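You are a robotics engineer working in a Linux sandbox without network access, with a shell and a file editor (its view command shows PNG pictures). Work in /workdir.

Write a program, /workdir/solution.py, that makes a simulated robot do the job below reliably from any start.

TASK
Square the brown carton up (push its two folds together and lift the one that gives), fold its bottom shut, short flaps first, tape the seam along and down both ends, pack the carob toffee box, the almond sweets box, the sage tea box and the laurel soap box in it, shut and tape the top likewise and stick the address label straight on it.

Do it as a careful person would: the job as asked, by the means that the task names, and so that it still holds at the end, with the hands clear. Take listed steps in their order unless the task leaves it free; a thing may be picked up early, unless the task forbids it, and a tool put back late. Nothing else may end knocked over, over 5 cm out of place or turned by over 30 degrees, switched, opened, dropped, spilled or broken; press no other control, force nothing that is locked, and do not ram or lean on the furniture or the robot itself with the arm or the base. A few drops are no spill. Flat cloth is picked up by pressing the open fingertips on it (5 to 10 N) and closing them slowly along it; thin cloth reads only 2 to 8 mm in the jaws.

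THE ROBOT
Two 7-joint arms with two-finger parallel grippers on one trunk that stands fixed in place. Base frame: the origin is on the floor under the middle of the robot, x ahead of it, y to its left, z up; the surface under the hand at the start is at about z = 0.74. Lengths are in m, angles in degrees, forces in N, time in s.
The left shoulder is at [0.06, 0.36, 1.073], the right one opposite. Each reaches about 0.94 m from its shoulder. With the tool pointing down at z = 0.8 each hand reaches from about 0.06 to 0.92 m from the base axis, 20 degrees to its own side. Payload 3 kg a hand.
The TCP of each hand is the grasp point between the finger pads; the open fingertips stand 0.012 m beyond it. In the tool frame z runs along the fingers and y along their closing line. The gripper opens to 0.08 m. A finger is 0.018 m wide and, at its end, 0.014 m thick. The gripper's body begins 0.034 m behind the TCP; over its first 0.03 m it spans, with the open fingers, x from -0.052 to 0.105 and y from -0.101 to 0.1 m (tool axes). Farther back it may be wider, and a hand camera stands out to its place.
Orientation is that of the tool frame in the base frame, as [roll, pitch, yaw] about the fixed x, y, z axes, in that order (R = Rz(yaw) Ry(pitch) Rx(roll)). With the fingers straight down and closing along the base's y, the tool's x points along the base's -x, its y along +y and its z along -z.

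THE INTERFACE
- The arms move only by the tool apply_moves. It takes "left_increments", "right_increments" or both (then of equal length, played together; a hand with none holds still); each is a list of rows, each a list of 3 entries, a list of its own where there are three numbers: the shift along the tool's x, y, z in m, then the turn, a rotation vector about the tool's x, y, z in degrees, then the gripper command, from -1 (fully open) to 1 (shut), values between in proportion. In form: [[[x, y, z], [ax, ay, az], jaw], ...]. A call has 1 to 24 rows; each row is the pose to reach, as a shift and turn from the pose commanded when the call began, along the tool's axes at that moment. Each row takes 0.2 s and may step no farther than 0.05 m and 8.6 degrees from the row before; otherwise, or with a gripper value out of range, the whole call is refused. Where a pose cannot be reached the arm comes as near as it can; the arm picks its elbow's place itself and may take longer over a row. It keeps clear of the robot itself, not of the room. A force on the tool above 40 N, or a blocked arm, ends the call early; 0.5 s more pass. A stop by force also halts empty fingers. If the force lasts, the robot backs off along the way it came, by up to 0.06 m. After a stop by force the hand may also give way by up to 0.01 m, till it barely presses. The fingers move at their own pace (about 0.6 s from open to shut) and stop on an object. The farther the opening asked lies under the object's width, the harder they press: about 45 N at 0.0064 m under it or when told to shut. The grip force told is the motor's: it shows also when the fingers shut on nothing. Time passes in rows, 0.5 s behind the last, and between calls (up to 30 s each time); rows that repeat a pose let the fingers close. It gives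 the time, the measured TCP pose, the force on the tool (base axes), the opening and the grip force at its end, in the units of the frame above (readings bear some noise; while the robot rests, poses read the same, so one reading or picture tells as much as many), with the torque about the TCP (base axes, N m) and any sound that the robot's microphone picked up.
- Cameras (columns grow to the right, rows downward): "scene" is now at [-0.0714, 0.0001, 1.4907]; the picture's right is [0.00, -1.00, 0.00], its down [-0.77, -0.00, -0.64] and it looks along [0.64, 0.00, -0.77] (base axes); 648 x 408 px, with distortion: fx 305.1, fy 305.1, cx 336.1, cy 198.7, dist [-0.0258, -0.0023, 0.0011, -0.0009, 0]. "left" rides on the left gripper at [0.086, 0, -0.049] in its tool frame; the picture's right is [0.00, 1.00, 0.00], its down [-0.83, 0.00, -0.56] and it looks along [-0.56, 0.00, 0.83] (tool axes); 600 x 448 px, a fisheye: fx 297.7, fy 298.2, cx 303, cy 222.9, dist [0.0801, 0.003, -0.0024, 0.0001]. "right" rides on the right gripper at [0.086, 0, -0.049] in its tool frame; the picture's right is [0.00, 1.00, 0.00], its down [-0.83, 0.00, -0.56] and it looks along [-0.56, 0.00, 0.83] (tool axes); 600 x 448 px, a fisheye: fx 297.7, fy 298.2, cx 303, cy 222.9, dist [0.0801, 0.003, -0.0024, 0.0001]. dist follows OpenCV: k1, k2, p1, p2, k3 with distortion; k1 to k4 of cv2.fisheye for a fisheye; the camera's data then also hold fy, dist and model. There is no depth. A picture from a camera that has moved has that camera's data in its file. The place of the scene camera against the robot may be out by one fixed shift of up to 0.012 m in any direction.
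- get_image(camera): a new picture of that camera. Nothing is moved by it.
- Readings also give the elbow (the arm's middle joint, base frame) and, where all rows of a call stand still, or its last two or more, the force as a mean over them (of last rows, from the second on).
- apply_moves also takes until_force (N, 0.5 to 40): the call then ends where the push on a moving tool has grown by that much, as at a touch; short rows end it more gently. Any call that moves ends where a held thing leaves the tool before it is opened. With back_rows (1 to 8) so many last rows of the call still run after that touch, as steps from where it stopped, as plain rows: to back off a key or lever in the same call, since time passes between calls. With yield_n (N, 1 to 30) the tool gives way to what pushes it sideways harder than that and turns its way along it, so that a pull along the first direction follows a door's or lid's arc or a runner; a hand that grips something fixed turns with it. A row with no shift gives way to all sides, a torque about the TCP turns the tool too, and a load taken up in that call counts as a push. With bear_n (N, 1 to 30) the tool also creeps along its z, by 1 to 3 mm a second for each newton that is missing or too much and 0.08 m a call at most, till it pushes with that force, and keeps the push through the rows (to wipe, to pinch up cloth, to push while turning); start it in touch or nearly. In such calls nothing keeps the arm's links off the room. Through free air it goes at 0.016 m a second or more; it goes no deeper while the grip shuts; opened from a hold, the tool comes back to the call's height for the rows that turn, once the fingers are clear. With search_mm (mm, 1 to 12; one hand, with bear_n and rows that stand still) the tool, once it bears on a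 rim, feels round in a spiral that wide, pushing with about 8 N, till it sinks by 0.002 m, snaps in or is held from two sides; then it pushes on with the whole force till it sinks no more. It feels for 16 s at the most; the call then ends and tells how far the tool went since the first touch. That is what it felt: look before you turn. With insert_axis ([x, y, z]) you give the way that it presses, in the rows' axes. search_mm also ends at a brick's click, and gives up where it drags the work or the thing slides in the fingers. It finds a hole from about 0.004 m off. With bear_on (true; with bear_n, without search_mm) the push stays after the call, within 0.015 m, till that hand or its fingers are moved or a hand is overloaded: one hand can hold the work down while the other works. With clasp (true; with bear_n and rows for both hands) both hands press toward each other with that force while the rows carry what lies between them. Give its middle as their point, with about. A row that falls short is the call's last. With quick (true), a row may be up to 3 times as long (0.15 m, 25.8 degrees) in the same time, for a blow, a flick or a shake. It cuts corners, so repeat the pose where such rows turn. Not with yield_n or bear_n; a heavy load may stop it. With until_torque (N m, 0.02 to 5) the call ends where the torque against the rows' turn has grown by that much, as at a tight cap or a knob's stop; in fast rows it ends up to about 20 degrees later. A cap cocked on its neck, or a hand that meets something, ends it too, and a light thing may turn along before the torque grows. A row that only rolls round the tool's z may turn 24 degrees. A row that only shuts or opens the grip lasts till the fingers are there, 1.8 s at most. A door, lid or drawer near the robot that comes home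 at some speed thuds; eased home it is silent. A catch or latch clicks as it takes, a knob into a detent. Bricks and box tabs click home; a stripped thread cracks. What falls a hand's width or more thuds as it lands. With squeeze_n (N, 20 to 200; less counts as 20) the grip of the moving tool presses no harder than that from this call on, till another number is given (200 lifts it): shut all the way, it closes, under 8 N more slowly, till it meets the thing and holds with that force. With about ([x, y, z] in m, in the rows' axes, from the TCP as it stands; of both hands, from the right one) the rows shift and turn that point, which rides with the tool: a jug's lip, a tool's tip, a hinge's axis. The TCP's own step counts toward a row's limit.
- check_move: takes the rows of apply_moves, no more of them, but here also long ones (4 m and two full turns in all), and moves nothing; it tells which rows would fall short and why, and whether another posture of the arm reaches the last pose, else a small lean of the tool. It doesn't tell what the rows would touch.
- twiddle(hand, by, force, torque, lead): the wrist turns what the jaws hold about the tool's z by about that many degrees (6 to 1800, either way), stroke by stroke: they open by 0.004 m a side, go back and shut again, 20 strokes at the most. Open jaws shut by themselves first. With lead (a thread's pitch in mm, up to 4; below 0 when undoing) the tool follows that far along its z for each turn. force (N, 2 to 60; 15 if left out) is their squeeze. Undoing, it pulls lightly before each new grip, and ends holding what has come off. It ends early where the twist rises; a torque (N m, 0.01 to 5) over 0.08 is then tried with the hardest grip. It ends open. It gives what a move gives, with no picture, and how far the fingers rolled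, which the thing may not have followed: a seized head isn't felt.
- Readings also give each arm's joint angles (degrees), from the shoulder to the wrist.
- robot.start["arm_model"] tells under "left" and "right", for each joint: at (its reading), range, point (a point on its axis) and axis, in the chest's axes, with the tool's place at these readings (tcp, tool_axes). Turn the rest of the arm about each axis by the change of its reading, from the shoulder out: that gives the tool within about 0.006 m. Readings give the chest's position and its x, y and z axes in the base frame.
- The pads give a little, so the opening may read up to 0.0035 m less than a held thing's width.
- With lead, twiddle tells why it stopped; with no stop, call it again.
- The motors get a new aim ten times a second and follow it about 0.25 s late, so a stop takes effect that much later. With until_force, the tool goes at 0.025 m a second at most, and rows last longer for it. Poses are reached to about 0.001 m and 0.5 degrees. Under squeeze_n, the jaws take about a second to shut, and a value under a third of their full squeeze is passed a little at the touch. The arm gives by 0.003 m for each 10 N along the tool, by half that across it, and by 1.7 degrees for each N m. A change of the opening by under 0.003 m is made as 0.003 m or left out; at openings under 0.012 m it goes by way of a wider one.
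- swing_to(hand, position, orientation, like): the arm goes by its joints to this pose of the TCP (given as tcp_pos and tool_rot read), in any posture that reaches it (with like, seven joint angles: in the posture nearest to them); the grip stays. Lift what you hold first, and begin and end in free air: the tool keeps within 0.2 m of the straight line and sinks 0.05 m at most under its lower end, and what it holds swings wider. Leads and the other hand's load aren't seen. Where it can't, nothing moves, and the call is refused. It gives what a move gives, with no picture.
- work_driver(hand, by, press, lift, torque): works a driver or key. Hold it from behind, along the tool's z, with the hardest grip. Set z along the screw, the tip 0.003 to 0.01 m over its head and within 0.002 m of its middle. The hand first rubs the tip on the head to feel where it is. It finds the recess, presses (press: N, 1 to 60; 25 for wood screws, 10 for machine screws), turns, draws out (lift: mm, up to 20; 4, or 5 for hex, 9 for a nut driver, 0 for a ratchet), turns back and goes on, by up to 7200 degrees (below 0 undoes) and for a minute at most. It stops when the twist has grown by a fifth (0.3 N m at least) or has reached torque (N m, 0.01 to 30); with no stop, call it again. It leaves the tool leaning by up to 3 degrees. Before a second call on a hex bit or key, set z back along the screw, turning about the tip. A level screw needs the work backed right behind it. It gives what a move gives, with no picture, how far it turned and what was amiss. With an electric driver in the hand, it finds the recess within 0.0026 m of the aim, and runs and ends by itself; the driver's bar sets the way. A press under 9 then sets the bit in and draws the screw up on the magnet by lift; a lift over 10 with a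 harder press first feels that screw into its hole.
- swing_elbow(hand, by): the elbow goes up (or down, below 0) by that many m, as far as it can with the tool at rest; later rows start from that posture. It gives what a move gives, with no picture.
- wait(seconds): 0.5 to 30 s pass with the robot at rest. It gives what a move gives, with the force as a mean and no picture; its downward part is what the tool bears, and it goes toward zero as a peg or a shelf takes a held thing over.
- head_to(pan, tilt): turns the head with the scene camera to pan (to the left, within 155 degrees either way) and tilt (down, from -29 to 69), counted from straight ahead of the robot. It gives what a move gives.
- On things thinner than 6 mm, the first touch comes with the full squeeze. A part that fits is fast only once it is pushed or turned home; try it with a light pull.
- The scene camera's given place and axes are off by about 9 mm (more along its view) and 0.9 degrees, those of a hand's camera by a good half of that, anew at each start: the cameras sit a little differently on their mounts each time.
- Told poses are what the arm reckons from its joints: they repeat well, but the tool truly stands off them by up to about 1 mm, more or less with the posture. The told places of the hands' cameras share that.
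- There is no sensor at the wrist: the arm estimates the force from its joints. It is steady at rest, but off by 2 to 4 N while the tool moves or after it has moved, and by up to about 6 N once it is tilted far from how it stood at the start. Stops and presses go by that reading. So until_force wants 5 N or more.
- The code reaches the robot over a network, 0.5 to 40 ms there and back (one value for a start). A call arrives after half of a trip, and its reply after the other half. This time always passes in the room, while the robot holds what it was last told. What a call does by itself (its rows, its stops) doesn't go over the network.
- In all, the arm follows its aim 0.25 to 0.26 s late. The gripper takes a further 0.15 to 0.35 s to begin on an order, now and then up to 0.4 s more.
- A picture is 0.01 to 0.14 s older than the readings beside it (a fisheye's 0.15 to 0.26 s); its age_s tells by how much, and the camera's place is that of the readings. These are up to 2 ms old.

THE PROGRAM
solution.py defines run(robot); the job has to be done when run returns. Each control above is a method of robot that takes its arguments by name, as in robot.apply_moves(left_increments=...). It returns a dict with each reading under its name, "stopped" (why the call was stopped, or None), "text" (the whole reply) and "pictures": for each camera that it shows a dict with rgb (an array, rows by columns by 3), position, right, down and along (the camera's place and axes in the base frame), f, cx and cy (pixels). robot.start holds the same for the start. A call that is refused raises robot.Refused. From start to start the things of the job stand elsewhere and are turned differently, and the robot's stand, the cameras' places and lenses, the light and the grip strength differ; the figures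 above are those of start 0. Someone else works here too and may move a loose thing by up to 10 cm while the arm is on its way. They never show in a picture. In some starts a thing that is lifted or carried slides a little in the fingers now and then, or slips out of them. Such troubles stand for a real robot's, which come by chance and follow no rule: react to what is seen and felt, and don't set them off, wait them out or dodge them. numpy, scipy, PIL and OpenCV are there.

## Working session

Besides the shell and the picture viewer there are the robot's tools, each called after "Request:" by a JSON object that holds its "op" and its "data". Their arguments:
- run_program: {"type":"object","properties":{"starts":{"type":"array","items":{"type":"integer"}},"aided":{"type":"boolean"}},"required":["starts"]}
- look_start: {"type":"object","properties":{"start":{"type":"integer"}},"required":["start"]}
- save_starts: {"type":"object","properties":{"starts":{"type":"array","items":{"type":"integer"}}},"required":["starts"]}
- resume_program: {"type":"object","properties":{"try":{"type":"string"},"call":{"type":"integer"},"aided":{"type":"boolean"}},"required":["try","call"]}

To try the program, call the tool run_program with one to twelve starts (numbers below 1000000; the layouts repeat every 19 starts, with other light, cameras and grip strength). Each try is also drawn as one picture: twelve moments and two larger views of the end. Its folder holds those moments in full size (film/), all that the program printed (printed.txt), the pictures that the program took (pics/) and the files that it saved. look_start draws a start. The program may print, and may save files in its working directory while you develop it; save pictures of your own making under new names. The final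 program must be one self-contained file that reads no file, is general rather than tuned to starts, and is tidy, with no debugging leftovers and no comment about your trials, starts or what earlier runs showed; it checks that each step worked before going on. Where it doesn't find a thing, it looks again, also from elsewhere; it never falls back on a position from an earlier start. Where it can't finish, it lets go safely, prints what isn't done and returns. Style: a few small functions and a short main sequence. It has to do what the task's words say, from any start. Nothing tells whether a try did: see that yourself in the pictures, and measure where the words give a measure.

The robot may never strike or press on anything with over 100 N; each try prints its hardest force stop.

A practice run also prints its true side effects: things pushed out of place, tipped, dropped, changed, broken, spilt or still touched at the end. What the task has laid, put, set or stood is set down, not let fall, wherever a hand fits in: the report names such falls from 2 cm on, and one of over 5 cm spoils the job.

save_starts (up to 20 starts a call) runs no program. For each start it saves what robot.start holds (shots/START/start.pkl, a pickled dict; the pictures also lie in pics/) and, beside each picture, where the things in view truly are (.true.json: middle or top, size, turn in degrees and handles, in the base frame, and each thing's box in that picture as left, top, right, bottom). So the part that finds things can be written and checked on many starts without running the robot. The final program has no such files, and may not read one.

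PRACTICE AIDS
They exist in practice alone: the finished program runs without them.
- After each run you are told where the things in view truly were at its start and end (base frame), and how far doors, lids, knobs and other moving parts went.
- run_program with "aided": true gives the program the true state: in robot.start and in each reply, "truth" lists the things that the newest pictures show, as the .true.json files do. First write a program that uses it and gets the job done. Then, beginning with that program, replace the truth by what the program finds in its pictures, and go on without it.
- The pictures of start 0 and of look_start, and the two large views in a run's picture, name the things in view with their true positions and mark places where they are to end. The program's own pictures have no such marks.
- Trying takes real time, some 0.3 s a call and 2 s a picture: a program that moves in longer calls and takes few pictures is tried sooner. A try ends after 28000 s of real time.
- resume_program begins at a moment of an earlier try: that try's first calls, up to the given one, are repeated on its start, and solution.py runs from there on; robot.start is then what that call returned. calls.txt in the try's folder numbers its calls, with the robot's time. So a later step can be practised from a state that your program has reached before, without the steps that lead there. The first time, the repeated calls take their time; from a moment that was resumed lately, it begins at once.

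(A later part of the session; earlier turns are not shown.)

```bash
cd /workdir; cat src/sight.py; cat src/scene.py; cat src/camera.py; cat mkfinal.sh
```

```text
BOXES = {"carob toffee box": (0.08, 0.05, 0.032), "almond sweets box": (0.08, 0.052, 0.036),
         "sage tea box": (0.07, 0.048, 0.04), "laurel soap box": (0.075, 0.05, 0.03)}
LABEL_HEIGHT, GUN_HEIGHT = 0.815, 0.769
GRID = np.stack(np.meshgrid(np.arange(0.1, 1.2, 0.005), np.arange(-1.0, 0.8, 0.005), [TABLE], indexing="ij"), -1)[:, :, 0]


def white_balance(view):
    """Gains that take a camera's colour cast away; the greenest large part of what lies before the robot is the table."""
    before = GRID[50:140:2, 50:280:2]
    colours = np.column_stack([view.sample(view.rgb[..., k], before).ravel() for k in range(3)])
    colours = colours[colours.min(1) > 20]
    ratios = colours / colours[:, 1:2]
    magenta = np.log(ratios).sum(1)
    return [0.856, 1, 0.865] / np.median(ratios[magenta < np.percentile(magenta, 25) + 0.05], 0)


def white_patches(view, z, length, width, slack):
    """Poses of the white patches of about a size, the best match first; then with other ideas of how light white is."""
    for least in (0.2, 0.3, 0.4, 0.5, 0.1):
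        white = (view.light > least) & (view.mask("table") == 0)
        found = [(max(abs(a / length - 1), abs(b / width - 1)), T) for T, a, b in view.blobs(white.astype(np.uint8), z)]
        yield from [T for off, T in sorted(found, key=lambda patch: patch[0]) if off < slack]


def find_box(view, name, slack=0.16, floor=TABLE):
    """The middle of a box's top, known by the white oval on it and the colour around that."""
    length, width, height = BOXES[name]
    ring = [[r * length * np.cos(a), r * width * np.sin(a), 0] for r in (0.48, 0.55, 0.62, 0.7) for a in np.arange(0, 6.28, 0.2)]
    for T in white_patches(view, floor + height, 0.89 * length, 0.76 * width, slack):
        votes = {other: view.sample(view.mask(other), placed(T, ring)).sum() for other in BOXES}
        if max(votes, key=votes.get) == name and votes[name] > 6:
            return T


def find_label(view, slack=0.12):
    """The middle of the label on its feeder, x toward the feeder's back."""
    for T in white_patches(view, LABEL_HEIGHT, 0.132, 0.088, slack):
        behind, before = (np.median(view.sample(view.light, placed(T, [[s * 0.068, y, 0] for y in (-0.02, 0, 0.02)]))) for s in (1, -1))
        if min(behind, before) < -0.3:
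            return T if T[0, 0] > 0 else T @ level(0, 0, 0, 180)


def match_label(view, near):
    """The pose near another at which the label's rim shows best, white within and darker without."""
    def rim(out):
        return ([[x, g * (0.038 + out), 0] for x in np.linspace(-0.03, 0.05, 9) for g in (1, -1)]
                + [[0.057 + out, y, 0] for y in np.linspace(-0.03, 0.03, 9)])

    shifts = np.arange(-0.021, 0.022, 0.003)
    tries = [near @ level(x, y, 0, yaw) for x in shifts for y in shifts for yaw in range(-24, 25, 2)]
    inner, outer = (view.sample(view.light, np.array([placed(T, rim(out)) for T in tries])) for out in (-0.002, 0.002))
    shown = np.clip((inner - outer) / 0.3, 0, 1).mean(1)
    best = [T for T, share in zip(tries, shown) if share > max(0.6, shown.max() - 0.03)]
    return reduce(lambda mean, k: blend(mean, best[k], 1 / (k + 1)), range(len(best)), near) if best else None


def find_label_grip(view, tool, grip):
    """The turn and shift of the hand with which the label in it hangs true; it may have slid."""
    usual = tool @ np.linalg.inv(grip)
    hanging = level(*usual[:3, 3], bearing(usual[:, 2])) @ pose([0.034, 0, -0.048], turn(Y, 57))
    found = match_label(view, hanging)
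    if found is not None:
        off = np.linalg.inv(hanging) @ found
        return np.linalg.inv(usual) @ hanging @ np.linalg.inv(level(0, off[1, 3], 0, bearing(off[:, 0]))) @ np.linalg.inv(hanging) @ tool


def rings(x, y, radius, *heights):
    return np.array([[x, y, z] + radius * turn(Z, a)[:, 0] for a in range(0, 360, 20) for z in heights])


RED, ORANGE, OTHER = 1, 2, 3
GUN_BODY = [(RED, (CORNERS - 0.5) * [0.128, 0.021, 0.028] + [-0.083, -0.017, 0]),
            (ORANGE, rings(*ROLLER[:2], 0.011, -0.026, 0.026)), (ORANGE, rings(0.037, 0.009, 0.053, -0.025, 0.025))]
GUN_FACE = [(RED, rings(0.037, 0.009, 0.035, 0.026))]
GUN_BACK = [(RED, rings(0.037, 0.009, 0.035, -0.026)),
            (OTHER, np.array([[x, y, -0.029] for x, y in ((-0.03, -0.036), (0.146, -0.056), (0.146, -0.044), (0.06, 0.024), (-0.03, 0.022))]))]
GUN_RESTS = [np.eye(4), pose([0, 0, 0], turn(X, 180)), pose(0.015 * Z, turn(Y, -7) @ turn(X, 90)), pose(0.016 * Z, turn(Y, -24) @ turn(X, -90))]


def gun_likeness(view, colours, G):
    """How many pixels are red or orange as the tape gun in a pose would make them, and how many of its pixels look wrong."""
    face_shows = (view.pose[:3, 3] - G[:3, 3]) @ G[:3, 2] > 0
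    parts = GUN_BACK + GUN_BODY + GUN_FACE if face_shows else GUN_BODY + GUN_BACK
    hulls = [cv2.convexHull(np.round(view.pixels(placed(G, points))).astype(np.int32)) for _, points in parts]
    x, y, width, height = cv2.boundingRect(np.clip(np.vstack(hulls), 0, np.int32(colours.shape[::-1]) - 1))
    drawn, seen = np.zeros((height, width), np.uint8), colours[y:y + height, x:x + width]
    for (colour, _), hull in zip(parts, hulls):
        cv2.fillConvexPoly(drawn, hull - np.int32([x, y]), colour)
    return np.array([np.sum((drawn == seen) & (seen != OTHER)), np.sum((drawn != seen) & (drawn > 0))])


def find_fallen_gun(view):
    """The pose, on either side or on either edge, in which the tape gun would look like a red patch and what is around that."""
    def worth(G):
        return gun_likeness(view, colours, G) @ [1, -0.7]

    def refined(G):
        for step in np.repeat([0.012, 0.006, 0.002], 3):
            for way in turn(Z, bearing(G[:, 0])).T[:2]:
                G = max((shifted(G, s * step * way) for s in (0, 1, -1)), key=worth)
            G = max((turned(G, placed(G, 0.03 * X), Z, s * 600 * step) for s in (0, 1, -1)), key=worth)
        return G

    def in_view(G):
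        return view.sample(colours, placed(G, rings(0.037, 0.009, 0.05, 0))).all()

    colours = np.select([view.mask("red") > 0, view.mask("orange") > 0], [RED, ORANGE], OTHER).astype(np.uint8)
    lines = [level(*T[:2, 3], GUN_HEIGHT, yaw) @ pose(along * X) for T, length, _ in view.blobs(view.mask("red"), GUN_HEIGHT + 0.015)
             if 0.05 < length < 0.25 for yaw in range(0, 360, 15) for along in (0.08, -0.03)]
    fits = [refined(G) for rest in GUN_RESTS for G in sorted(filter(in_view, (F @ rest for F in lines)), key=worth)[-8:]]
    G = max(filter(in_view, fits), key=worth, default=None)
    return G


def find_gun(view):
    """The tape gun lying on its side, known by its round red hub and its red handle."""
    red = view.mask("red")
    for hub, a, b in view.blobs(red, GUN_HEIGHT + 0.026):
        if 0.058 < b <= a < 0.082:
            points = view.at_height(view.rays(np.argwhere(cv2.erode(red, np.ones((2, 2))))[:, ::-1] - 0.5), GUN_HEIGHT + 0.005) - hub[:3, 3]
            points = points[np.abs(np.hypot(*points.T[:2]) - 0.13) < 0.06, :2]
            if len(points) > 30:
                middle = np.median(points, 0)
                yaw = bearing(-middle) - np.degrees(np.arcsin(0.026 / np.linalg.norm(middle)))
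                return level(*hub[:2, 3], GUN_HEIGHT, yaw) @ pose([-0.037, -0.009, 0])
    return find_fallen_gun(view)


def handle_distances(view):
    """How far three stretches of the held tape gun's handle are from the hand's camera, by how wide they look."""
    r, g, b = view.rgb.transpose(2, 0, 1)
    parts = cv2.connectedComponents(((r > 1.45 * np.maximum(g, b)) & (g < 1.3 * b + 4)).astype(np.uint8))[1]
    widths = np.sum(parts[40:280] == max(1, parts[200, 303]), axis=1).reshape(3, -1)
    return 0.022 * view.lens[0, 0] / (1 + np.median(widths, 1))


def find_strip(view, C):
    """True if the seam of the carton with this rim shows tape all along."""
    seam = [[s, n, 0.002] for s in np.linspace(-0.085, 0.085, 12) for n in (-0.012, -0.006, 0.006, 0.012)]
    return view.sample(view.mask("orange"), placed(C, seam)).mean() > 0.65 or None


def patches(mask, grain):
    """Outlines in the base frame of the patches of a mask over the grid, without specks up to a size in cells."""
    mask = cv2.morphologyEx(cv2.morphologyEx(mask, cv2.MORPH_CLOSE, np.ones((3, 3))), cv2.MORPH_OPEN, np.ones((grain, grain)))
    rims = cv2.findContours(mask, cv2.RETR_EXTERNAL, cv2.CHAIN_APPROX_SIMPLE)[0]
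    return [GRID[rim[:, 0, 1], rim[:, 0, 0], :2].astype(np.float32) for rim in rims]


def find_table(view):
    """The outline of the table's top."""
    green = [rim for rim in patches(view.sample(view.mask("table"), GRID), 15) if cv2.contourArea(rim) > 0.02]
    return cv2.convexHull(np.vstack(green)) if green else None


def inside(table, point):
    return cv2.pointPolygonTest(table, (float(point[0]), float(point[1])), True)


def find_leaflet(view, table):
    """The middle of the leaflet's foot: the near edge of the large pale patch that stands on the table."""
    pale = view.sample(view.mask("grey") & (view.light > -0.1), GRID)
    pale[pale > 0] = [inside(table, point) > 0.04 for point in GRID[pale > 0]]
    hulls = [cv2.convexHull(rim) for rim in patches(pale, 1)]
    hull = max(hulls, key=cv2.contourArea, default=np.zeros((1, 1, 2), np.float32))
    corners = cv2.approxPolyDP(hull, 0.012, True)[:, 0]
    ends = max(zip(corners, np.roll(corners, 1, 0)), key=lambda ends: ends[1][1] - ends[0][1])
    if ends[1][1] - ends[0][1] > 0.2:
        return level(*np.mean(ends, 0), TABLE, bearing(ends[1] - ends[0]) - 90)


def fit_carton(views, shape, guess, spread):
    """Values of a shape that match the carton's outline, and the share of that which they explain; the scene camera may be a little out."""
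    def misses(values, edges):
        solids = shape(*values[2:])
        return [silhouette_misses(solids + np.r_[values[:2], 0] * (view.camera == "scene"), view.pose, rays) for view, rays in zip(views, edges)]

    around = [view.card[np.hypot(*(view.at_height(view.card, TABLE + 0.05)[:, :2] - guess[:2]).T) < 0.33] for view in views]
    gates = [30 / np.linalg.norm(view.pose[:3, 3] - [*guess[:2], TABLE]) for view in views]
    guess = np.r_[0.0, 0.0, guess]
    near = [rays[miss < gate] for rays, miss, gate in zip(around, misses(guess, around), gates)]
    values = fit(lambda values: np.concatenate(misses(values, near)), guess, np.r_[0.002, 0.002, spread])
    left = np.concatenate(misses(values, around))
    return values[2:], np.sum(np.abs(left) < 2) / max(len(left), 100)


def find_flat(views):
    """The middle of the flat carton's lowest wall, x toward the fold that gives; the slots between the flaps tell which that is."""
    card = np.max([view.sample(view.mask("card"), GRID + 0.01 * Z) for view in views], 0)
    for rim in sorted((r for r in patches(card, 13) if 0.04 < cv2.contourArea(r) < 0.12), key=lambda r: abs(cv2.contourArea(r) - 0.083)):
        middle, sides, yaw = cv2.minAreaRect(rim)
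        slots = [[[0.05 + x, y, 0.012] for x in np.arange(-0.008, 0.009, 0.002)] for y in (-0.1, -0.08, -0.06, 0.06, 0.08, 0.1)]
        options = []
        for yaw in yaw + 90 * (sides[0] < sides[1]) + np.array([0, 180]):
            values, share = fit_carton(views, lambda *v: lying(*v, 2), [*placed(level(*middle, 0, yaw), -0.075 * X)[:2], yaw], [0.05, 0.05, 10])
            F = level(*values[:2], TABLE, values[2])
            options.append((sum(np.ptp(view.sample(view.light, placed(F, slots)), axis=1).sum() for view in views), share, F))
        _, share, F = max(options, key=lambda option: option[0])
        if share > 0.5:
            return F


FINDERS = {"label": find_label, "tape gun": find_gun, **{name: partial(find_box, name=name) for name in BOXES}}


def camera_mounts(views, places):
    """How the cameras really sit on their mounts, from the white patches that they see from many sides."""
    names = ["label", *BOXES]
    seen = [(view, k, FINDERS[name](view, slack=0.09)) for view in views for k, name in enumerate(names)]
    seen = [(view, k, unit(placed(np.linalg.inv(view.pose), T[:3, 3]))) for view, k, T in seen if T is not None]

    def mounts(values):
        return dict(zip(CAMERAS, map(nudge, values[:18].reshape(3, 6))))

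    def misses(values):
        mount, points = mounts(values), np.column_stack([values[18:].reshape(-1, 2), [places[name][2, 3] for name in names]])
        return 1500 * np.concatenate([unit(placed(np.linalg.inv(view.told @ mount[view.camera]), points[k])) - ray for view, k, ray in seen])

    if min(sum(view.camera == camera for view, _, _ in seen) for camera in CAMERAS) < 3:
        raise Failed("the cameras see too little to be set against each other")
    spread = np.r_[np.repeat([0.004, 0.008, 0.004, 0.008, 0.01, 0.012], 3), [0.05] * 10]
    return mounts(fit(misses, np.r_[np.zeros(18), np.ravel([places[name][:2, 3] for name in names])], spread, (30, 3, 1)))


HOME = both(lambda hand: way(hand, FAST, pose([0.48, -SIDE[hand] * 0.46, 1.16], aim(-Z, -X))))
AHEAD = (-5, 52)
SPREAD = [0.03, 0.03, 8, 10, 15, 15, 15, 15]


def alike(T, other):
    """Of a level pose and the same turned half round, the one that is more like another."""
    return T if T[:3, 0] @ other[:3, 0] > 0 else T @ level(0, 0, 0, 180)


class Scene:
    """What the cameras have shown of the table and the things on it."""

    def __init__(self, arms):
        self.arms, self.places, self.homes, self.gaze = arms, {}, {}, None
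        self.mounts = {camera: np.eye(4) for camera in CAMERAS}
        self.gains = {camera: 1 for camera in CAMERAS}
        self.table = self.bench = self.lean = self.needed = self.carton = self.states = self.shape = self.angles = None
        self.held = self.holder = self.grip = None

    def view(self, camera, gaze=AHEAD):
        robot = self.arms.robot
        if camera == "scene" and gaze != self.gaze:
            robot.head_to(pan=gaze[0], tilt=gaze[1])
            robot.wait(seconds=0.5)
            self.gaze = gaze
        return View(robot.get_image(camera=camera)["pictures"][camera], camera, self.mounts[camera], self.gains[camera])

    def views_around(self):
        """Views of the table, each from somewhere else."""
        yield self.view("scene")
        self.arms.ready(HOME)
        for gaze in (AHEAD, (20, 50), (-30, 50), (-5, 65)):
            yield self.view("scene", gaze)
        for hand, x, y in (("left", 0.42, 0.15), ("left", 0.62, 0.2), ("right", 0.45, -0.2), ("right", 0.45, -0.5), ("right", 0.5, -0.75)):
            steps = way(hand, FAST, pose([x, y, 1.1], aim(-Z, -X)))
            if self.arms.plan(steps)[0] > 0:
                self.arms.ready(steps)
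                yield self.view(hand)

    def seek(self, name, finder, *views):
        for view in chain(views, self.views_around()):
            found = finder(view)
            if found is not None:
                return found
        raise Failed(f"the {name} is nowhere to be seen")

    def note(self, name, T):
        self.places[name] = alike(T, self.places.get(name, T)) if name in BOXES else T
        self.arms.blocks[name] = blocks_of(name, T)

    def find(self, name, *views):
        self.note(name, self.seek(name, FINDERS[name], *views))

    def balance(self):
        self.gains = {camera: gains * white_balance(self.view(camera)) for camera, gains in self.gains.items()}

    def survey(self):
        self.arms.ready(HOME)
        view = self.view("scene")
        self.table = self.seek("table", find_table, view)
        leaflet = find_leaflet(view, self.table)
        if leaflet is not None:
            self.note("leaflet", leaflet)
        for name in FINDERS:
            self.find(name, view)
        self.expect(self.seek("carton", lambda view: find_flat([view]), view), (lying, [2]))

    def calibrate(self):
        """Each hand looks at the boxes from four sides."""
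        middle, views = np.mean([self.places[name][:3, 3] for name in BOXES], 0), [self.view("scene")]
        for hand in HANDS:
            inward = bearing(self.arms.links[hand].points[1] - middle)
            for roll, height in ((45, 1.06), (-15, 0.94), (-75, 1.06), (-135, 0.94), (-45, 1.0)):
                steps = way(hand, FAST, pose([*middle[:2], height], aim(-Z, turn(Z, inward - SIDE[hand] * roll)[:, 0])))
                if self.arms.plan(steps)[0] > 0:
                    self.arms.ready(steps)
                    views.append(self.view(hand))
            self.arms.ready(HOME)
        self.mounts = camera_mounts(views, self.places)

    def expect(self, F, *states):
        """Takes note of where the carton is and of the states (shape and angles) that it may be in, the likeliest first."""
        self.carton, self.states, (self.shape, self.angles) = at_level(F, TABLE), states, states[0]
        self.arms.blocks["carton"] = [block_around(F, shape(*F[:2, 3], bearing(F[:, 0]), *angles)) for shape, angles in states]

    def best_fit(self, views, places):
        fits = [(shape, *fit_carton(views, shape, np.r_[place, angles], SPREAD[:3 + len(angles)]), 0.04 * (k > 0))
                for place in places for k, (shape, angles) in enumerate(self.states)]
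        return max(fits, key=lambda found: found[2] - found[3])[:3]

    def carton_view(self, camera):
        """A view without the bits of outline that belong to other things or to the table's edge."""
        view = self.view(camera)
        others = np.array([placed(place, (2 * CORNERS - 1) * half) for place, half in blocks_without(self.arms, "carton")])
        on_table = np.array([inside(self.table, point) > 0.02 for point in view.at_height(view.card, TABLE)], bool)
        view.card = view.card[on_table & (silhouette_misses(others, view.pose, view.card) > 4)]
        return view

    def look(self):
        """Measures the carton with all cameras; it, or a box, may have been moved."""
        place = np.r_[self.carton[:2, 3], bearing(self.carton[:, 0])]
        for _ in range(2):
            views = [self.carton_view(camera) for camera in CAMERAS if (camera, self.held) != ("right", "tape gun")]
            for name in set(BOXES) & set(self.arms.blocks):
                B = find_box(views[-1], name)
                if B is not None and not close(B, self.places[name], 0.025, 360):
                    self.note(name, B)
            shape, values, share = self.best_fit(views, [place])
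            if share < 0.6:
                middle = np.median(views[-1].at_height(views[-1].card, TABLE + 0.06), 0)[:2] if len(views[-1].card) else place[:2]
                places = [place + [x, y, 0] for x in (-0.07, 0, 0.07) for y in (-0.07, 0, 0.07)] + [[*middle, place[2] + yaw] for yaw in range(-75, 90, 25)]
                rough = self.best_fit(views[-1:], places)[1]
                shape, values, share = self.best_fit(views, [rough[:3]])
            if share >= 0.6:
                return self.expect(level(*values[:2], TABLE, values[2]), (shape, values[3:]))
            self.arms.withdraw()
        raise Failed("the carton does not look as it should")

    def hold(self, name=None, hand=None, grip=None):
        """Takes note of what a hand holds and of how it holds that, or of the hands' being empty."""
        self.held, self.holder, self.grip = name, hand, grip
        self.arms.blocks.pop(name, None)
        self.arms.links["right"].load, self.arms.top_pace = (ARMED_BALLS, EASY) if name == "tape gun" else (HAND_BALLS, FAST)

    def look_at_grip(self):
        if self.held == "tape gun":
            check(np.allclose(handle_distances(self.view("right")), self.grip, 0.05, 0.0045), "the tape gun has slid in the hand")
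        elif self.held == "address label":
            grip = find_label_grip(self.view("right"), self.arms.at("left"), self.grip)
            if grip is not None:
                self.grip = grip
                return
            L = find_label(self.view("scene"))
            if L is not None and close(L, self.places["label"], 0.04, 20):
                self.hold()
                raise Failed("the label has stayed on its feeder")

    def approach(self, courses, touched, look):
        """Takes the hands to the start of a course and looks from there; tells which course it is."""
        for tries in range(4):
            if tries > 1:
                self.arms.withdraw(tries - 2)
            chosen = self.arms.ready(*courses(), touched=touched)
            look(starts(courses()[chosen]))
            if self.arms.poised(courses()[chosen], touched):
                return chosen
        raise Failed(f"the hands do not get to the {touched[0]}")

    def at_carton(self, courses):
        chosen = self.approach(courses, ["carton"], lambda hands: (self.look_at_grip(), self.look()))
        return courses()[chosen]

    def at_thing(self, name, courses, *touched):
        """A thing that does not show from the start of the course is looked for from elsewhere, once, and then gone for."""
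        def look(hands):
            seen = [T for T in map(FINDERS[name], map(self.view, hands)) if T is not None]
            if not seen and not from_afar:
                from_afar.append(self.seek(name, FINDERS[name]))
            self.note(name, (seen or from_afar)[0])

        from_afar = []
        return self.approach(courses, [name, "carton", *touched], look)


CAMERAS = (*HANDS, "scene")
HUES = [("table", 0, 0), ("grey", 0.15, 0.08), ("grey", 0.07, 0.2), ("grey", 0.2, -0.04), ("card", 0.36, -0.2), ("orange", 0.54, -0.62),
        ("red", 1.1, 0.02), ("red", 0.8, 0.03), ("carob toffee box", 0.57, -0.28), ("almond sweets box", 0.75, 0.25),
        ("laurel soap box", -0.27, 0.42), ("sage tea box", -0.1, -0.45)]


def nudge(values):
    return pose(values[:3], Rotation.from_rotvec(values[3:]).as_matrix())


class View:
    """A picture with its camera; colours are told by how they differ from the table's green."""

    def __init__(self, shot, camera, mount=np.eye(4), gains=1):
        axes = np.column_stack([shot["right"], shot["down"], shot["along"]])
        self.camera = camera
        self.told = pose(shot["position"], Rotation.from_matrix(axes).as_matrix())
        self.pose = self.told @ mount
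        self.lens = np.array([[shot["f"], 0, shot["cx"]], [0, shot.get("fy", shot["f"]), shot["cy"]], [0, 0, 1]], float)
        self.dist = np.array(shot.get("dist", [0] * 5), float)
        self.model = cv2.fisheye if shot.get("model") == "fisheye" else cv2
        self.rgb = cv2.GaussianBlur(np.asarray(shot["rgb"], np.float32) * np.float32(gains), (0, 0), 0.6)
        logs = np.log(self.rgb + 8)
        hue = logs[..., ::2] - logs[..., 1:2]
        green = (hue.sum(-1) < -0.15) & (hue[..., 0] < 0.04) & (hue[..., 1] < 0.06)
        self.green = np.median(logs[green], 0) if green.any() else logs.mean((0, 1))
        self.light = (logs - self.green).min(-1)
        hue = hue - (self.green[::2] - self.green[1])
        self.kinds = np.argmin([np.hypot(hue[..., 0] - r, hue[..., 1] - b) for _, r, b in HUES], 0)
        self.card = self.outline(hue)

    def mask(self, *names):
        return np.array([name in names for name, _, _ in HUES], np.uint8)[self.kinds]

    def pixels(self, points):
        local = (np.asarray(points, float) - self.pose[:3, 3]) @ self.pose[:3, :3]
        local[..., 2] = np.maximum(local[..., 2], 0.45 * np.linalg.norm(local[..., :2], axis=-1))
        flat = self.model.projectPoints(local.reshape(-1, 1, 3), np.zeros(3), np.zeros(3), self.lens, self.dist)[0]
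        return flat.reshape(*local.shape[:-1], 2).astype(np.float32)

    def rays(self, pixels):
        """Directions of pixels in the camera's axes."""
        flat = self.model.undistortPoints(np.asarray(pixels, float).reshape(-1, 1, 2), self.lens, self.dist).reshape(-1, 2)
        rays = np.column_stack([flat, np.ones(len(flat))])
        return rays / np.linalg.norm(rays, axis=1, keepdims=True)

    def at_height(self, rays, z):
        """Where rays meet a level plane."""
        rays, eye = rays @ self.pose[:3, :3].T, self.pose[:3, 3]
        return eye + rays * ((z - eye[2]) / np.minimum(rays[:, 2:], -0.05))

    def sample(self, image, points):
        """Values of an image at points of the base frame; 0 where they are out of view."""
        px = np.atleast_3d(self.pixels(points).T).T
        return cv2.remap(image, px, None, cv2.INTER_NEAREST).reshape(np.shape(points)[:-1])

    def outline(self, hue):
        """Rays, finer than a pixel, along which the table meets card."""
        table = cv2.medianBlur(self.mask("table"), 3)
        rows, columns = np.nonzero(table > cv2.erode(table, np.ones((3, 3))))
        soft = cv2.GaussianBlur(table.astype(np.float32), (0, 0), 2)
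        normal = np.column_stack([g[rows, columns] for g in np.gradient(soft)[::-1]])
        normal /= np.linalg.norm(normal, axis=1, keepdims=True) + 1e-9
        px = (np.column_stack([columns, rows])[:, None] + np.linspace(-5, 3, 17)[:, None] * normal[:, None]).astype(np.float32)[:30000]
        others = np.exp(self.green + [[0.36, 0, -0.2], [0.15, 0, 0.08]]) - 8
        across = np.cross(*others).astype(np.float32)
        profile = cv2.remap(self.rgb @ across / (across @ (np.exp(self.green) - 8)), px, None, cv2.INTER_LINEAR)[:, 4:]
        level = profile[:, -2:].mean(1, keepdims=True)
        within = cv2.remap(hue, px[:, :4], None, cv2.INTER_LINEAR).mean(1)
        good = (np.hypot(*(within - [0.31, -0.15]).T) < 0.108) & (level[:, 0] > 0.4) & (profile[:, 0] < 0.3 * level[:, 0])
        share = np.clip(profile / np.maximum(level, 0.1), -0.2, 1.2).sum(1, keepdims=True)
        found = (px[:, -1] + normal[:30000] * (0.25 - 0.5 * share))[good]
        return self.rays(found[::1 + len(found) // 400]) if len(found) else np.zeros((0, 3))

    def blobs(self, mask, z):
        """Level pose, length and width of each whole patch of a mask, taken to lie at a height."""
        found = []
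        for rim in cv2.findContours(mask, cv2.RETR_EXTERNAL, cv2.CHAIN_APPROX_NONE)[0]:
            if len(rim) < 20 or rim.min() < 2 or (rim.max(0) > np.array(mask.shape[::-1]) - 3).any():
                continue
            m = cv2.moments(cv2.convexHull((self.at_height(self.rays(rim), z)[:, :2] * 1000).astype(np.float32)))
            if m["m00"] > 200:
                spreads, axes = np.linalg.eigh(np.array([[m["mu20"], m["mu11"]], [m["mu11"], m["mu02"]]]) / m["m00"])
                middle = np.array([m["m10"], m["m01"]]) / m["m00"] / 1000
                found.append((level(*middle, z, bearing(axes[:, 1])), *(0.004 * np.sqrt(np.abs(spreads[::-1])))))
        return found


def silhouette_misses(solids, eye, rays):
    """By how many pixels each ray passes outside a set of convex solids."""
    rays, misses = rays @ eye[:3, :3].T, []
    for corners in solids - eye[:3, 3]:
        flat = corners[:, :2] / np.maximum(-corners[:, 2:], 0.01)
        ring = corners[cv2.convexHull(flat.astype(np.float32), returnPoints=False)[:, 0]]
        normals = np.cross(ring, np.roll(ring, -1, 0))
        misses.append((rays @ (normals / np.linalg.norm(normals, axis=1, keepdims=True)).T).max(1))
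    return 300 * np.min(misses, 0)


def fit(misses, guess, spread, scales=(12, 3, 1)):
    """Values near a guess that make most misses small."""
    values = np.array(guess, float)
    for scale in scales:
        for _ in range(5):
            now = misses(values)
            slopes = np.column_stack([(misses(values + 0.01 * s) - now) / 0.01 for s in np.diag(spread)])
            weighted = slopes.T / (scale ** 2 + now ** 2) / 4
            values -= spread * np.linalg.solve(weighted @ slopes + np.eye(len(values)), weighted @ now + (values - guess) / spread)
    return values


ON_FLAPS, ON_END, ON_BOTTOM = 0.862, 0.844, 0.7875
BOTTOM_RIM, TOP_RIM = ON_FLAPS + HIGH / 2, ON_BOTTOM + HIGH / 2
CORNERS = np.array([[i, j, k] for i in (0, 1) for j in (0, 1) for k in (0, 1)])


def panels(T, square, upper=(0, 0, 0, 0), lower=0):
    """Corners of the carton's walls and flaps, about the middle of its tube; flaps count from the side -y on, leftward."""
    sides = np.array([0.2 * X, 0.15 * turn(Z, square) @ X])
    start, solids = -sides.sum(0) / 2, []
    for k, side in enumerate([*sides, *-sides]):
        along, half = unit(side), 0.0455 - 0.004 * (k % 2)
        out = np.array([along[1], -along[0], 0])
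        solids.append(start - 0.001 * along - half * Z + CORNERS @ [side + 0.002 * along, CARD * out, 2 * half * Z])
        for up, angle in ((Z, np.radians(upper[k])), (-Z, np.radians(lower))):
            way, face = up * np.cos(angle) - out * np.sin(angle), out * np.cos(angle) + up * np.sin(angle)
            solids.append(start + 0.002 * along + half * up + CORNERS @ [side - 0.004 * along, CARD * face, (FLAP + 0.0015) * way])
        start = start + side
    return np.array(solids) @ T[:3, :3].T + T[:3, 3]


def lying(x, y, yaw, square):
    """The carton's panels while it lies on a long wall, whose middle and heading are given."""
    middle = 0.075 * np.array([np.cos(np.radians(square)), 0, np.sin(np.radians(square))])
    return panels(level(x, y, TABLE + CARD, yaw) @ pose(middle, turn(X, 90)), square)


def standing(z, lower, x, y, yaw, square, *upper):
    """The carton's panels while its middle is at a height and its lower flaps are at an angle."""
    return panels(level(x, y, z, yaw), square, upper, lower)


def on_end(x, y, yaw):
    return panels(level(x, y, ON_END, yaw) @ pose([0, 0, 0], turn(Y, -90)), 90, (90,) * 4)
#!/bin/bash
cd /workdir; cat src/{motion,reach,arms,strokes,camera,sight,layout,scene,job,main}.py > solution.py
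python3 -m py_compile solution.py && python3 -m pyflakes solution.py | head; wc solution.py
```

```bash
cd /workdir; cat src/job.py; cat src/main.py
```

```text
BOTTOM_UP, TOP_UP = partial(standing, ON_FLAPS, 0), partial(standing, ON_BOTTOM, 90)
UPRIGHT, SPLAYED, CREASED = (90, 0, 0, 0, 0), (90, -48, 0, -48, 0), (90, -46, 30, -46, 30)
HALF_SHUT, FOLDED, SHUT = (90, -46, 55, -46, 55), (90, 44, 86, 44, 86), (90, 90, 90, 90, 90)


def set_down(scene, steps, jaw, height, force):
    """Lowers what a hand holds till it stands, and lets go of it."""
    arms, hand = scene.arms, scene.holder
    check(arms.width(hand) > 0.012, f"the {scene.held} has slipped out of the hand")
    arms.play(steps[:-1])
    arms.glide(hand, CREEP, steps[-1][hand], until_force=force)
    scene.hold()
    arms.play(releasing(hand, arms.aimed[hand], jaw, height))
    arms.settle()


def put_on_table(scene):
    """Puts the held box or tape gun at its place."""
    name, hand = scene.held, scene.holder
    scene.places[name] = scene.homes[name]
    grips = box_grips(scene.places[name]) if name in BOXES else [scene.places[name] @ GRIP]
    courses = [lowering(hand, hovering(grip, -0.001), CARRY) for grip in grips]
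    set_down(scene, courses[scene.arms.ready(*courses)], 0.078 if name in BOXES else 0.05, 0.9, 10)
    scene.find(name, scene.view(hand))


def let_go(scene):
    """After a mishap the hands back off and put down what they still hold."""
    scene.arms.back_off(scene.holder)
    if scene.held in scene.homes and scene.arms.width(scene.holder) < 0.012:
        scene.hold()
    if scene.held in scene.homes:
        put_on_table(scene)
    scene.arms.withdraw()


def insist(step, scene, *given):
    """Makes a step, and makes it again after a mishap."""
    for tries in range(7):
        try:
            if tries:
                let_go(scene)
            return step(scene, *given)
        except (Failed, ArithmeticError, LookupError, ValueError, cv2.error) as trouble:
            print(trouble)
    raise GivenUp


def finish(scene):
    try:
        insist(let_go, scene)
    except GivenUp:
        print("The hands could not be cleared.")


def nudge_box(scene, name, push):
    arms = scene.arms
    hands = [hand for steps in nudges(arms, name, scene.places[name], push) for hand in starts(steps)]

    def courses():
        return [nudging(hand, scene.places[name], BOXES[name], *push) for hand in hands]

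    chosen = scene.at_thing(name, courses, *BOXES)
    arms.play(courses()[chosen])
    arms.settle()
    scene.find(name, scene.view(hands[chosen]))


def clear_around(scene, name):
    """Parks the free boxes around one that cannot be pushed free; tells whether there were any."""
    arms, around = scene.arms, np.array([[*scene.places[name][:3, 3], 0.13]])
    near = [box for box in loose_boxes(scene) if clearance(around, arms.blocks[box]) < 0 < freedom(arms, box, scene.places[box])]
    for box in near:
        park_box(scene, box, np.vstack([scene.needed, around]))
    return bool(near)


def free_box(scene, name):
    """Makes what room can be made for a hand to take a box: by pushing that, or by moving the open carton or other boxes away."""
    arms = scene.arms
    if name not in arms.blocks:
        scene.find(name)
    for _ in range(5):
        B = scene.places[name]
        if freedom(arms, name, B) > 0:
            return
        arms.withdraw()
        beside = grip_room(arms.blocks["carton"], B) if scene.shape is TOP_UP else 1
        if beside > 0.008 and (push := choose_nudge(arms, scene.table, name, B)):
            nudge_box(scene, name, push)
        elif beside < 0.1:
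            slide_carton(scene, choose_aside(arms, scene.table, scene.carton, B, 0.11 if beside > 0.008 else 0.015))
        elif not clear_around(scene, name):
            return


def take_box(scene, name, goal):
    """Picks a box up with a hand that can bring it to a goal, if possible without a change of posture."""
    def picking(hand, k):
        grip = box_grips(scene.places[name])[k]
        return grasping(hand, grip, 0.078) + lifting(hand, grip, CARRY)

    def easy(ways):
        return [(hand, k, rest) for hand, k, rest in ways
                if hand in handy(arms, scene.places[name]) and arms.plan(picking(hand, k) + rest, [name, "carton"])[0] > 0]

    arms = scene.arms
    ways = easy([(hand, k, lowering(hand, goal, CARRY)) for hand in HANDS for k in (0, 1)])
    if not ways:
        arms.withdraw()
        ways = [(hand, k, []) for hand in HANDS if arms.plan(lowering(hand, goal, CARRY), [name, "carton"], -0.1)[0] > 0 for k in (0, 1)]
        ways = easy(ways) or ways
    check(ways, f"no hand can bring the {name} to its place")
    hand, k, _ = ways[scene.at_thing(name, lambda: [picking(hand, k) + rest for hand, k, rest in ways])]
    arms.play(picking(hand, k)[:-2], squeeze_n=20)
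    check(abs(arms.width(hand) - BOXES[name][1]) < 0.006, f"the {name} is not in the hand")
    scene.hold(name, hand)
    scene.homes[name] = scene.places[name]
    arms.play(picking(hand, k)[-2:])


def park_box(scene, name, needed):
    for _ in range(3):
        free_box(scene, name)
        if leeway(name, scene.places[name], needed, scene.bench) > 0.012:
            return
        scene.arms.withdraw()
        spot = choose_parking(scene.arms, scene.table, name, handy(scene.arms, scene.places[name]) or HANDS, needed, scene.bench)
        take_box(scene, name, box_grips(spot)[1])
        scene.homes[name] = spot
        put_on_table(scene)
    raise Failed(f"the {name} stays in the way")


def loose_boxes(scene):
    """The boxes on the table, the easiest to take first."""
    return sorted(set(BOXES) & set(scene.arms.blocks), key=lambda name: -freedom(scene.arms, name, scene.places[name]))


def clear_boxes(scene, steps):
    """Parks the boxes that stand where the carton or the hands are to go."""
    needed = np.vstack([scene.needed, low_down(swept(steps)) - [0, 0, 0, 0.008]])
    for name in loose_boxes(scene):
        if clearance(needed, scene.arms.blocks[name]) < 0.012:
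            insist(park_box, scene, name, needed)


def ready_boxes(scene):
    """While the carton is still flat, each box gets a place from which it can be packed."""
    for name in loose_boxes(scene):
        insist(park_box, scene, name, scene.needed)


def work(scene, courses, *states, goal=None, play=Arms.play):
    """Goes through one of some courses on the carton, then looks whether it is in one of the states that this leads to or as it was."""
    clear_boxes(scene, courses()[0])
    steps = scene.at_carton(courses)
    before = scene.shape, scene.angles
    scene.expect(scene.carton, before, *states)
    play(scene.arms, steps)
    scene.arms.settle()
    scene.expect(scene.carton if goal is None else goal, *states, before)
    scene.look()


def look_around(scene):
    scene.balance()
    scene.survey()
    scene.calibrate()
    scene.survey()


def choose_places(scene):
    """The weaker the jaws, the farther the tape gun has to lean over to press on the last wall without prying them open."""
    arms = scene.arms
    arms.play(way("right", EASY, arms.aimed["right"], jaw=0), squeeze_n=200)
    arms.settle()
    lean = np.interp(arms.reading["right_gripper_force"], [16, 22], [78, 56])
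    scene.bench, scene.lean = choose_bench(arms, scene.table, scene.places, lean)


def lay_out(scene):
    """Makes room, and drags the flat carton to where both hands can work on it."""
    arms = scene.arms
    goal, route = choose_opening(arms, scene.table, scene.carton, scene.bench), []
    for _ in range(7):
        if len(route) < 2 or not close(scene.carton, route[0], 0.03, 10):
            route = [scene.carton] if close(scene.carton, goal, 0.012, 4) else choose_route(arms, scene.table, scene.carton, goal)
            scene.needed = needed_room(route, scene.bench)
        if len(route) == 1:
            return
        route = route[1:]
        work(scene, lambda: drags(scene.carton, route[0]), (lying, [2]), goal=route[0])
    raise Failed("the carton does not follow the hands")


def roll(arms, steps):
    """Rolls the carton over, with the hands as much closer together as it takes to feel a firm hold."""
    def squeeze():
        return (arms.force("right") - arms.force("left")) @ line / 2

    line = unit(steps[3]["right"][:3, 3] - steps[3]["left"][:3, 3])
    arms.play(steps[:3])
    rest = squeeze()
    arms.play(steps[3:4])
    closer = np.clip((13 + rest - squeeze()) / 4000, 0, 0.004) * line
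    arms.play([{**step, "left": shifted(step["left"], closer), "right": shifted(step["right"], -closer)} for step in steps[3:]])


def rim(scene):
    return at_level(scene.carton, BOTTOM_RIM if scene.shape is BOTTOM_UP else TOP_RIM)


def slide_carton(scene, goal):
    """Slides the open carton to a place and pulls it square."""
    for _ in range(4):
        if close(scene.carton, goal, 0.012, 4) and abs(scene.angles[0] - 90) < 5:
            return
        work(scene, lambda: [both(carrying, rim(scene), at_level(goal, rim(scene)[2, 3]), scene.angles[0])],
             (scene.shape, (90, *scene.angles[1:])), goal=goal, play=partial(Arms.play, squeeze_n=20))
    raise Failed("the carton does not follow the hands")


def shove(scene, goal):
    """Slides the carton to a place once its flaps are folded."""
    height = rim(scene)[2, 3] - 0.012
    work(scene, lambda: [both(shoving, at_level(scene.carton, height), at_level(goal, height))], (scene.shape, scene.angles), goal=goal, play=roll)


def shove_back(scene):
    """Brings the carton back to its place if it is far from that, or if the tape gun has no room where it is."""
    zone, fixed = taping_zone(scene.lean), fixtures(scene.arms) + [scene.arms.links["right"].column]
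    for _ in range(3):
        if close(scene.carton, scene.bench, *((0.025, 8) if room_for(zone, scene.carton, fixed) > 0.004 else (0.01, 2.5))):
            return
        shove(scene, scene.bench)


def square_up(scene):
    """Opens the flat carton into a tube and stands that bottom up."""
    def stroke():
        angle = scene.angles[0]
        if angle < 15:
            return lambda: [opening(scene.carton)], [(lying, [24]), (lying, [50])], Arms.play
        if angle < 63:
            return lambda: [overbending(scene.carton, scene.angles[0])], [(lying, [76]), (lying, [50])], Arms.play
        return lambda: standing_up(scene.carton, scene.angles[0]), [(BOTTOM_UP, UPRIGHT)], roll

    for _ in range(7):
        if scene.shape is BOTTOM_UP:
            return slide_carton(scene, scene.bench)
        courses, states, play = stroke()
        if any(scene.arms.plan(steps, ("carton", *BOXES), -0.1)[0] > 0 for steps in courses()):
            work(scene, courses, *states, play=play)
        else:
            scene.arms.withdraw()
            lay_out(scene)
    raise Failed("the carton does not stay square")


def turn_over(scene):
    for _ in range(5):
        if scene.shape is TOP_UP:
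            return slide_carton(scene, scene.bench)
        quarter = int(scene.shape is on_end)
        state, goal = [((on_end, ()), scene.bench @ pose(-0.035 * X)), ((TOP_UP, UPRIGHT), scene.bench)][quarter]
        work(scene, lambda: turning_over(scene.carton, scene.bench, quarter), state, goal=goal, play=roll)
    raise Failed("the carton does not turn over")


def splay(scene):
    work(scene, lambda: [both(splaying, rim(scene))], (scene.shape, SPLAYED))
    check(max(scene.angles[1::2]) < -30, "the long flaps do not stay out of the way")


def fold_short_flaps(scene):
    if scene.shape is BOTTOM_UP:
        work(scene, lambda: [both(creasing, rim(scene))], (scene.shape, CREASED))
    work(scene, lambda: [both(short_folding, rim(scene), 0.014 if scene.shape is BOTTOM_UP else 0.003)], (scene.shape, HALF_SHUT))
    check(min(scene.angles[2::2]) > 35 and abs(scene.angles[0] - 90) < 8, "the short flaps do not stay folded")


def fold_long_flaps(scene):
    work(scene, lambda: [long_folding(rim(scene), 96 if scene.shape is BOTTOM_UP else 91)], (scene.shape, FOLDED))
    check(min(scene.angles[1::2]) > 25, "the long flaps do not stay folded")


class Strip:
    """Leads the tape gun over the carton and feels with its roller where the walls and the top really are."""

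    def __init__(self, arms, C, lean):
        self.arms, self.C, self.lean, self.grip, self.rest = arms, C, lean, GRIP, None

    def play(self, *stages):
        for stage in stages:
            self.arms.play(taping(self.C, self.lean, self.grip)[stage])

    def roller(self):
        return placed(self.arms.aimed["right"] @ np.linalg.inv(self.grip), ROLLER)

    def senses(self):
        return np.r_[self.arms.force("right") / 1.5, np.array(self.arms.reading["right_torque"]) / 0.12, self.arms.width("right")]

    def push(self, normal):
        """The push on the roller, from force and torque; weak jaws that give way to it count as more of it."""
        normal, change = self.C[:3, :3] @ normal, self.senses() - self.rest
        each = np.r_[normal / 1.5, np.cross(self.roller() - self.arms.aimed["right"][:3, 3], normal) / 0.12]
        return change[:6] @ each / (each @ each) + 4000 * change[6]

    def feel(self, step, done, place):
        """Steps on till something is felt, and takes the roller to be at a place along that way then."""
        for _ in range(20):
            if done():
                axis = np.abs(unit(step))
                self.C = self.C @ pose(axis * (placed(np.linalg.inv(self.C), self.roller()) - place))
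                return
            self.arms.play(way("right", CREEP, shifted(self.arms.aimed["right"], self.C[:3, :3] @ step)))
        raise Failed("the tape gun does not meet the carton")

    def press(self, normal, stage):
        """Presses the roller on an end and rolls along that, then presses harder till tape is heard to come off the roll."""
        self.rest = self.senses()
        self.feel(-0.002 * normal, lambda: self.push(normal) > 6.5, 0.11 * normal)
        self.arms.heard = ""
        self.play(stage)
        if "rip" not in self.arms.heard:
            self.feel(-0.002 * normal, lambda: "rip" in self.arms.heard or self.push(normal) > 12, 0.11 * normal)
        return "rip" in self.arms.heard

    def lay(self):
        height = self.C[2, 3]
        self.play("near", "before")
        check(self.press(-X, "up"), "the tape does not stick")
        self.play("rim")
        self.feel(0.004 * Z, lambda: self.push(-X) < 3.5, 0.008)
        self.play("onto")
        self.feel(0.003 * Z, lambda: self.push(-X) < 4.5, 0.021)
        self.rest = self.senses()
        self.feel(-0.0015 * Z, lambda: self.push(Z) > 6, 0.0115)
        longer = self.C[2, 3] - height
        self.C, self.grip = hovering(self.C, -longer), pose(-longer * X) @ self.grip
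        self.play("start", "along", "over")
        down = self.press(X, "down")
        self.play("cut", "away")
        check(down, "the tape does not go down the end")

    def leave(self):
        """Takes the gun off the carton, outward first if it is beside that."""
        s, _, h = placed(np.linalg.inv(self.C), self.roller())
        out = shifted(self.arms.aimed["right"], 0.03 * np.sign(s) * (abs(s) > LONG) * self.C[:3, 0])
        if h < 0.08:
            self.arms.glide("right", SLOW, out, hovering(out, 0.1 - h))


def right_gun(scene):
    """Lays a tape gun that has fallen the right way up, where there is room to take it."""
    def look(hands):
        seen = find_gun(scene.view("right"))
        if seen is not None and close(seen, places["tape gun"], 0.1, 45):
            scene.note("tape gun", seen)

    arms, places = scene.arms, scene.places
    arms.withdraw()
    for _ in range(5):
        arms.ready(*overlooking(places["tape gun"]))
        scene.find("tape gun", scene.view("right"))
        remedy = choose_remedy(arms, scene.table, places["tape gun"])
        if not remedy:
            break
        scene.approach(lambda: [remedy(places["tape gun"])], ["tape gun"], look)
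        arms.blocks.pop("tape gun")
        arms.play(remedy(places["tape gun"]), squeeze_n=20)
        arms.settle()
        scene.find("tape gun", scene.view("right"))
    check(places["tape gun"][2, 2] > 0.5, "the tape gun cannot be laid the right way up")


def take_gun(scene):
    arms = scene.arms
    if "tape gun" not in arms.blocks or scene.places["tape gun"][2, 2] < 0.5:
        scene.find("tape gun")
    G = scene.places["tape gun"]
    if G[2, 2] < 0.5 or not close(G, scene.homes.get("tape gun", G), 0.03, 15):
        right_gun(scene)
    scene.at_thing("tape gun", lambda: [taking_gun(scene.places["tape gun"])])
    steps = taking_gun(scene.places["tape gun"])
    arms.play(steps[:-2], squeeze_n=200)
    check(0.018 < arms.width("right") < 0.026, "the tape gun is not in the hand")
    scene.hold("tape gun", "right", handle_distances(scene.view("right")))
    scene.homes.setdefault("tape gun", scene.places["tape gun"])
    arms.play(steps[-2:])
    scene.look_at_grip()


def tape(scene):
    shove_back(scene)
    take_gun(scene)
    scene.at_carton(lambda: [sum(taping(rim(scene), scene.lean).values(), [])])
    strip = Strip(scene.arms, rim(scene), scene.lean)
    try:
        strip.lay()
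    finally:
        strip.leave()
    scene.expect(scene.carton, (scene.shape, SHUT), (scene.shape, FOLDED))
    scene.arms.settle()
    scene.look()
    scene.seek("tape on the seam", partial(find_strip, C=rim(scene)), scene.view("scene"))
    scene.expect(scene.carton, (scene.shape, SHUT))


def return_gun(scene):
    if not scene.held:
        scene.find("tape gun")
        if close(scene.places["tape gun"], scene.homes["tape gun"], 0.045, 25):
            return
        take_gun(scene)
    put_on_table(scene)


def stow_gun(scene):
    """The tape gun is not needed again, so the job goes on even if it cannot be put back."""
    try:
        insist(return_gun, scene)
    except GivenUp:
        print("Not done: return gun")
        let_go(scene)


def pack_box(scene, name, end, under):
    def course():
        goal = at_level(scene.carton, max(0.8, TABLE + 0.01 + under + BOXES[name][2])) @ pose([end * 0.043, 0, 0], aim(-Z, -end * X))
        return lowering(scene.holder or "left", goal, CARRY)

    if name not in scene.arms.blocks:
        scene.find(name)
    if (np.abs(placed(np.linalg.inv(scene.carton), scene.places[name][:3, 3])[:2]) < [LONG, WIDE]).all():
        return scene.arms.blocks.pop(name)
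    free_box(scene, name)
    take_box(scene, name, course()[-1]["left"])
    set_down(scene, scene.at_carton(lambda: [course()]), 0.062, CARRY, 25)


def pack(scene):
    scene.arms.withdraw()
    scene.needed, stacks = scene.needed[:0], {1: 0, -1: 0}
    for name, end in zip(BOXES, (1, 1, -1, -1)):
        insist(pack_box, scene, name, end, stacks[end])
        stacks[end] += BOXES[name][2]


def recentre(scene):
    if not close(scene.carton, scene.bench, 0.025, 8):
        slide_carton(scene, scene.bench)


def take_label(scene):
    arms = scene.arms
    grips = label_grips(arms, scene.carton, 0.02)
    if not grips:
        shove(scene, scene.bench @ level(0, 0, 0, 6))
        grips = label_grips(arms, scene.carton, 0.005)
    check(grips, "the hands cannot bring the label to the carton")
    grip = grips[scene.at_thing("label", lambda: [peeling(scene.places["label"], grip) for grip in grips])]
    arms.play(peeling(scene.places["label"], grip), squeeze_n=20)
    scene.hold("address label", "left", grip)


def stick_label(scene):
    if not scene.held:
        take_label(scene)
    scene.arms.play(scene.at_carton(lambda: [sticking(F, scene.grip) for F in label_spots(scene.carton)]))
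    scene.hold()
    scene.arms.settle()


def inspect_label(scene):
    def stuck(view):
        return next((L for L in (match_label(view, F) for F in label_spots(scene.carton)) if L is not None), None)

    scene.look()
    check(gap(scene.seek("label", stuck, scene.view("right")), scene.carton)[1] < 6, "the label does not sit straight on the carton")


STEPS = [look_around, choose_places, lay_out, ready_boxes, square_up, splay, fold_short_flaps, fold_long_flaps, tape, return_gun,
         turn_over, splay, pack, recentre, fold_short_flaps, fold_long_flaps, tape, stow_gun, stick_label, inspect_label]


def run(robot):
    scene = Scene(Arms(robot))
    to_do = list(STEPS)
    try:
        while to_do:
            insist(to_do[0], scene)
            to_do.pop(0)
    except GivenUp:
        print("Not done:", ", ".join(step.__name__.replace("_", " ") for step in to_do))
    finish(scene)
```

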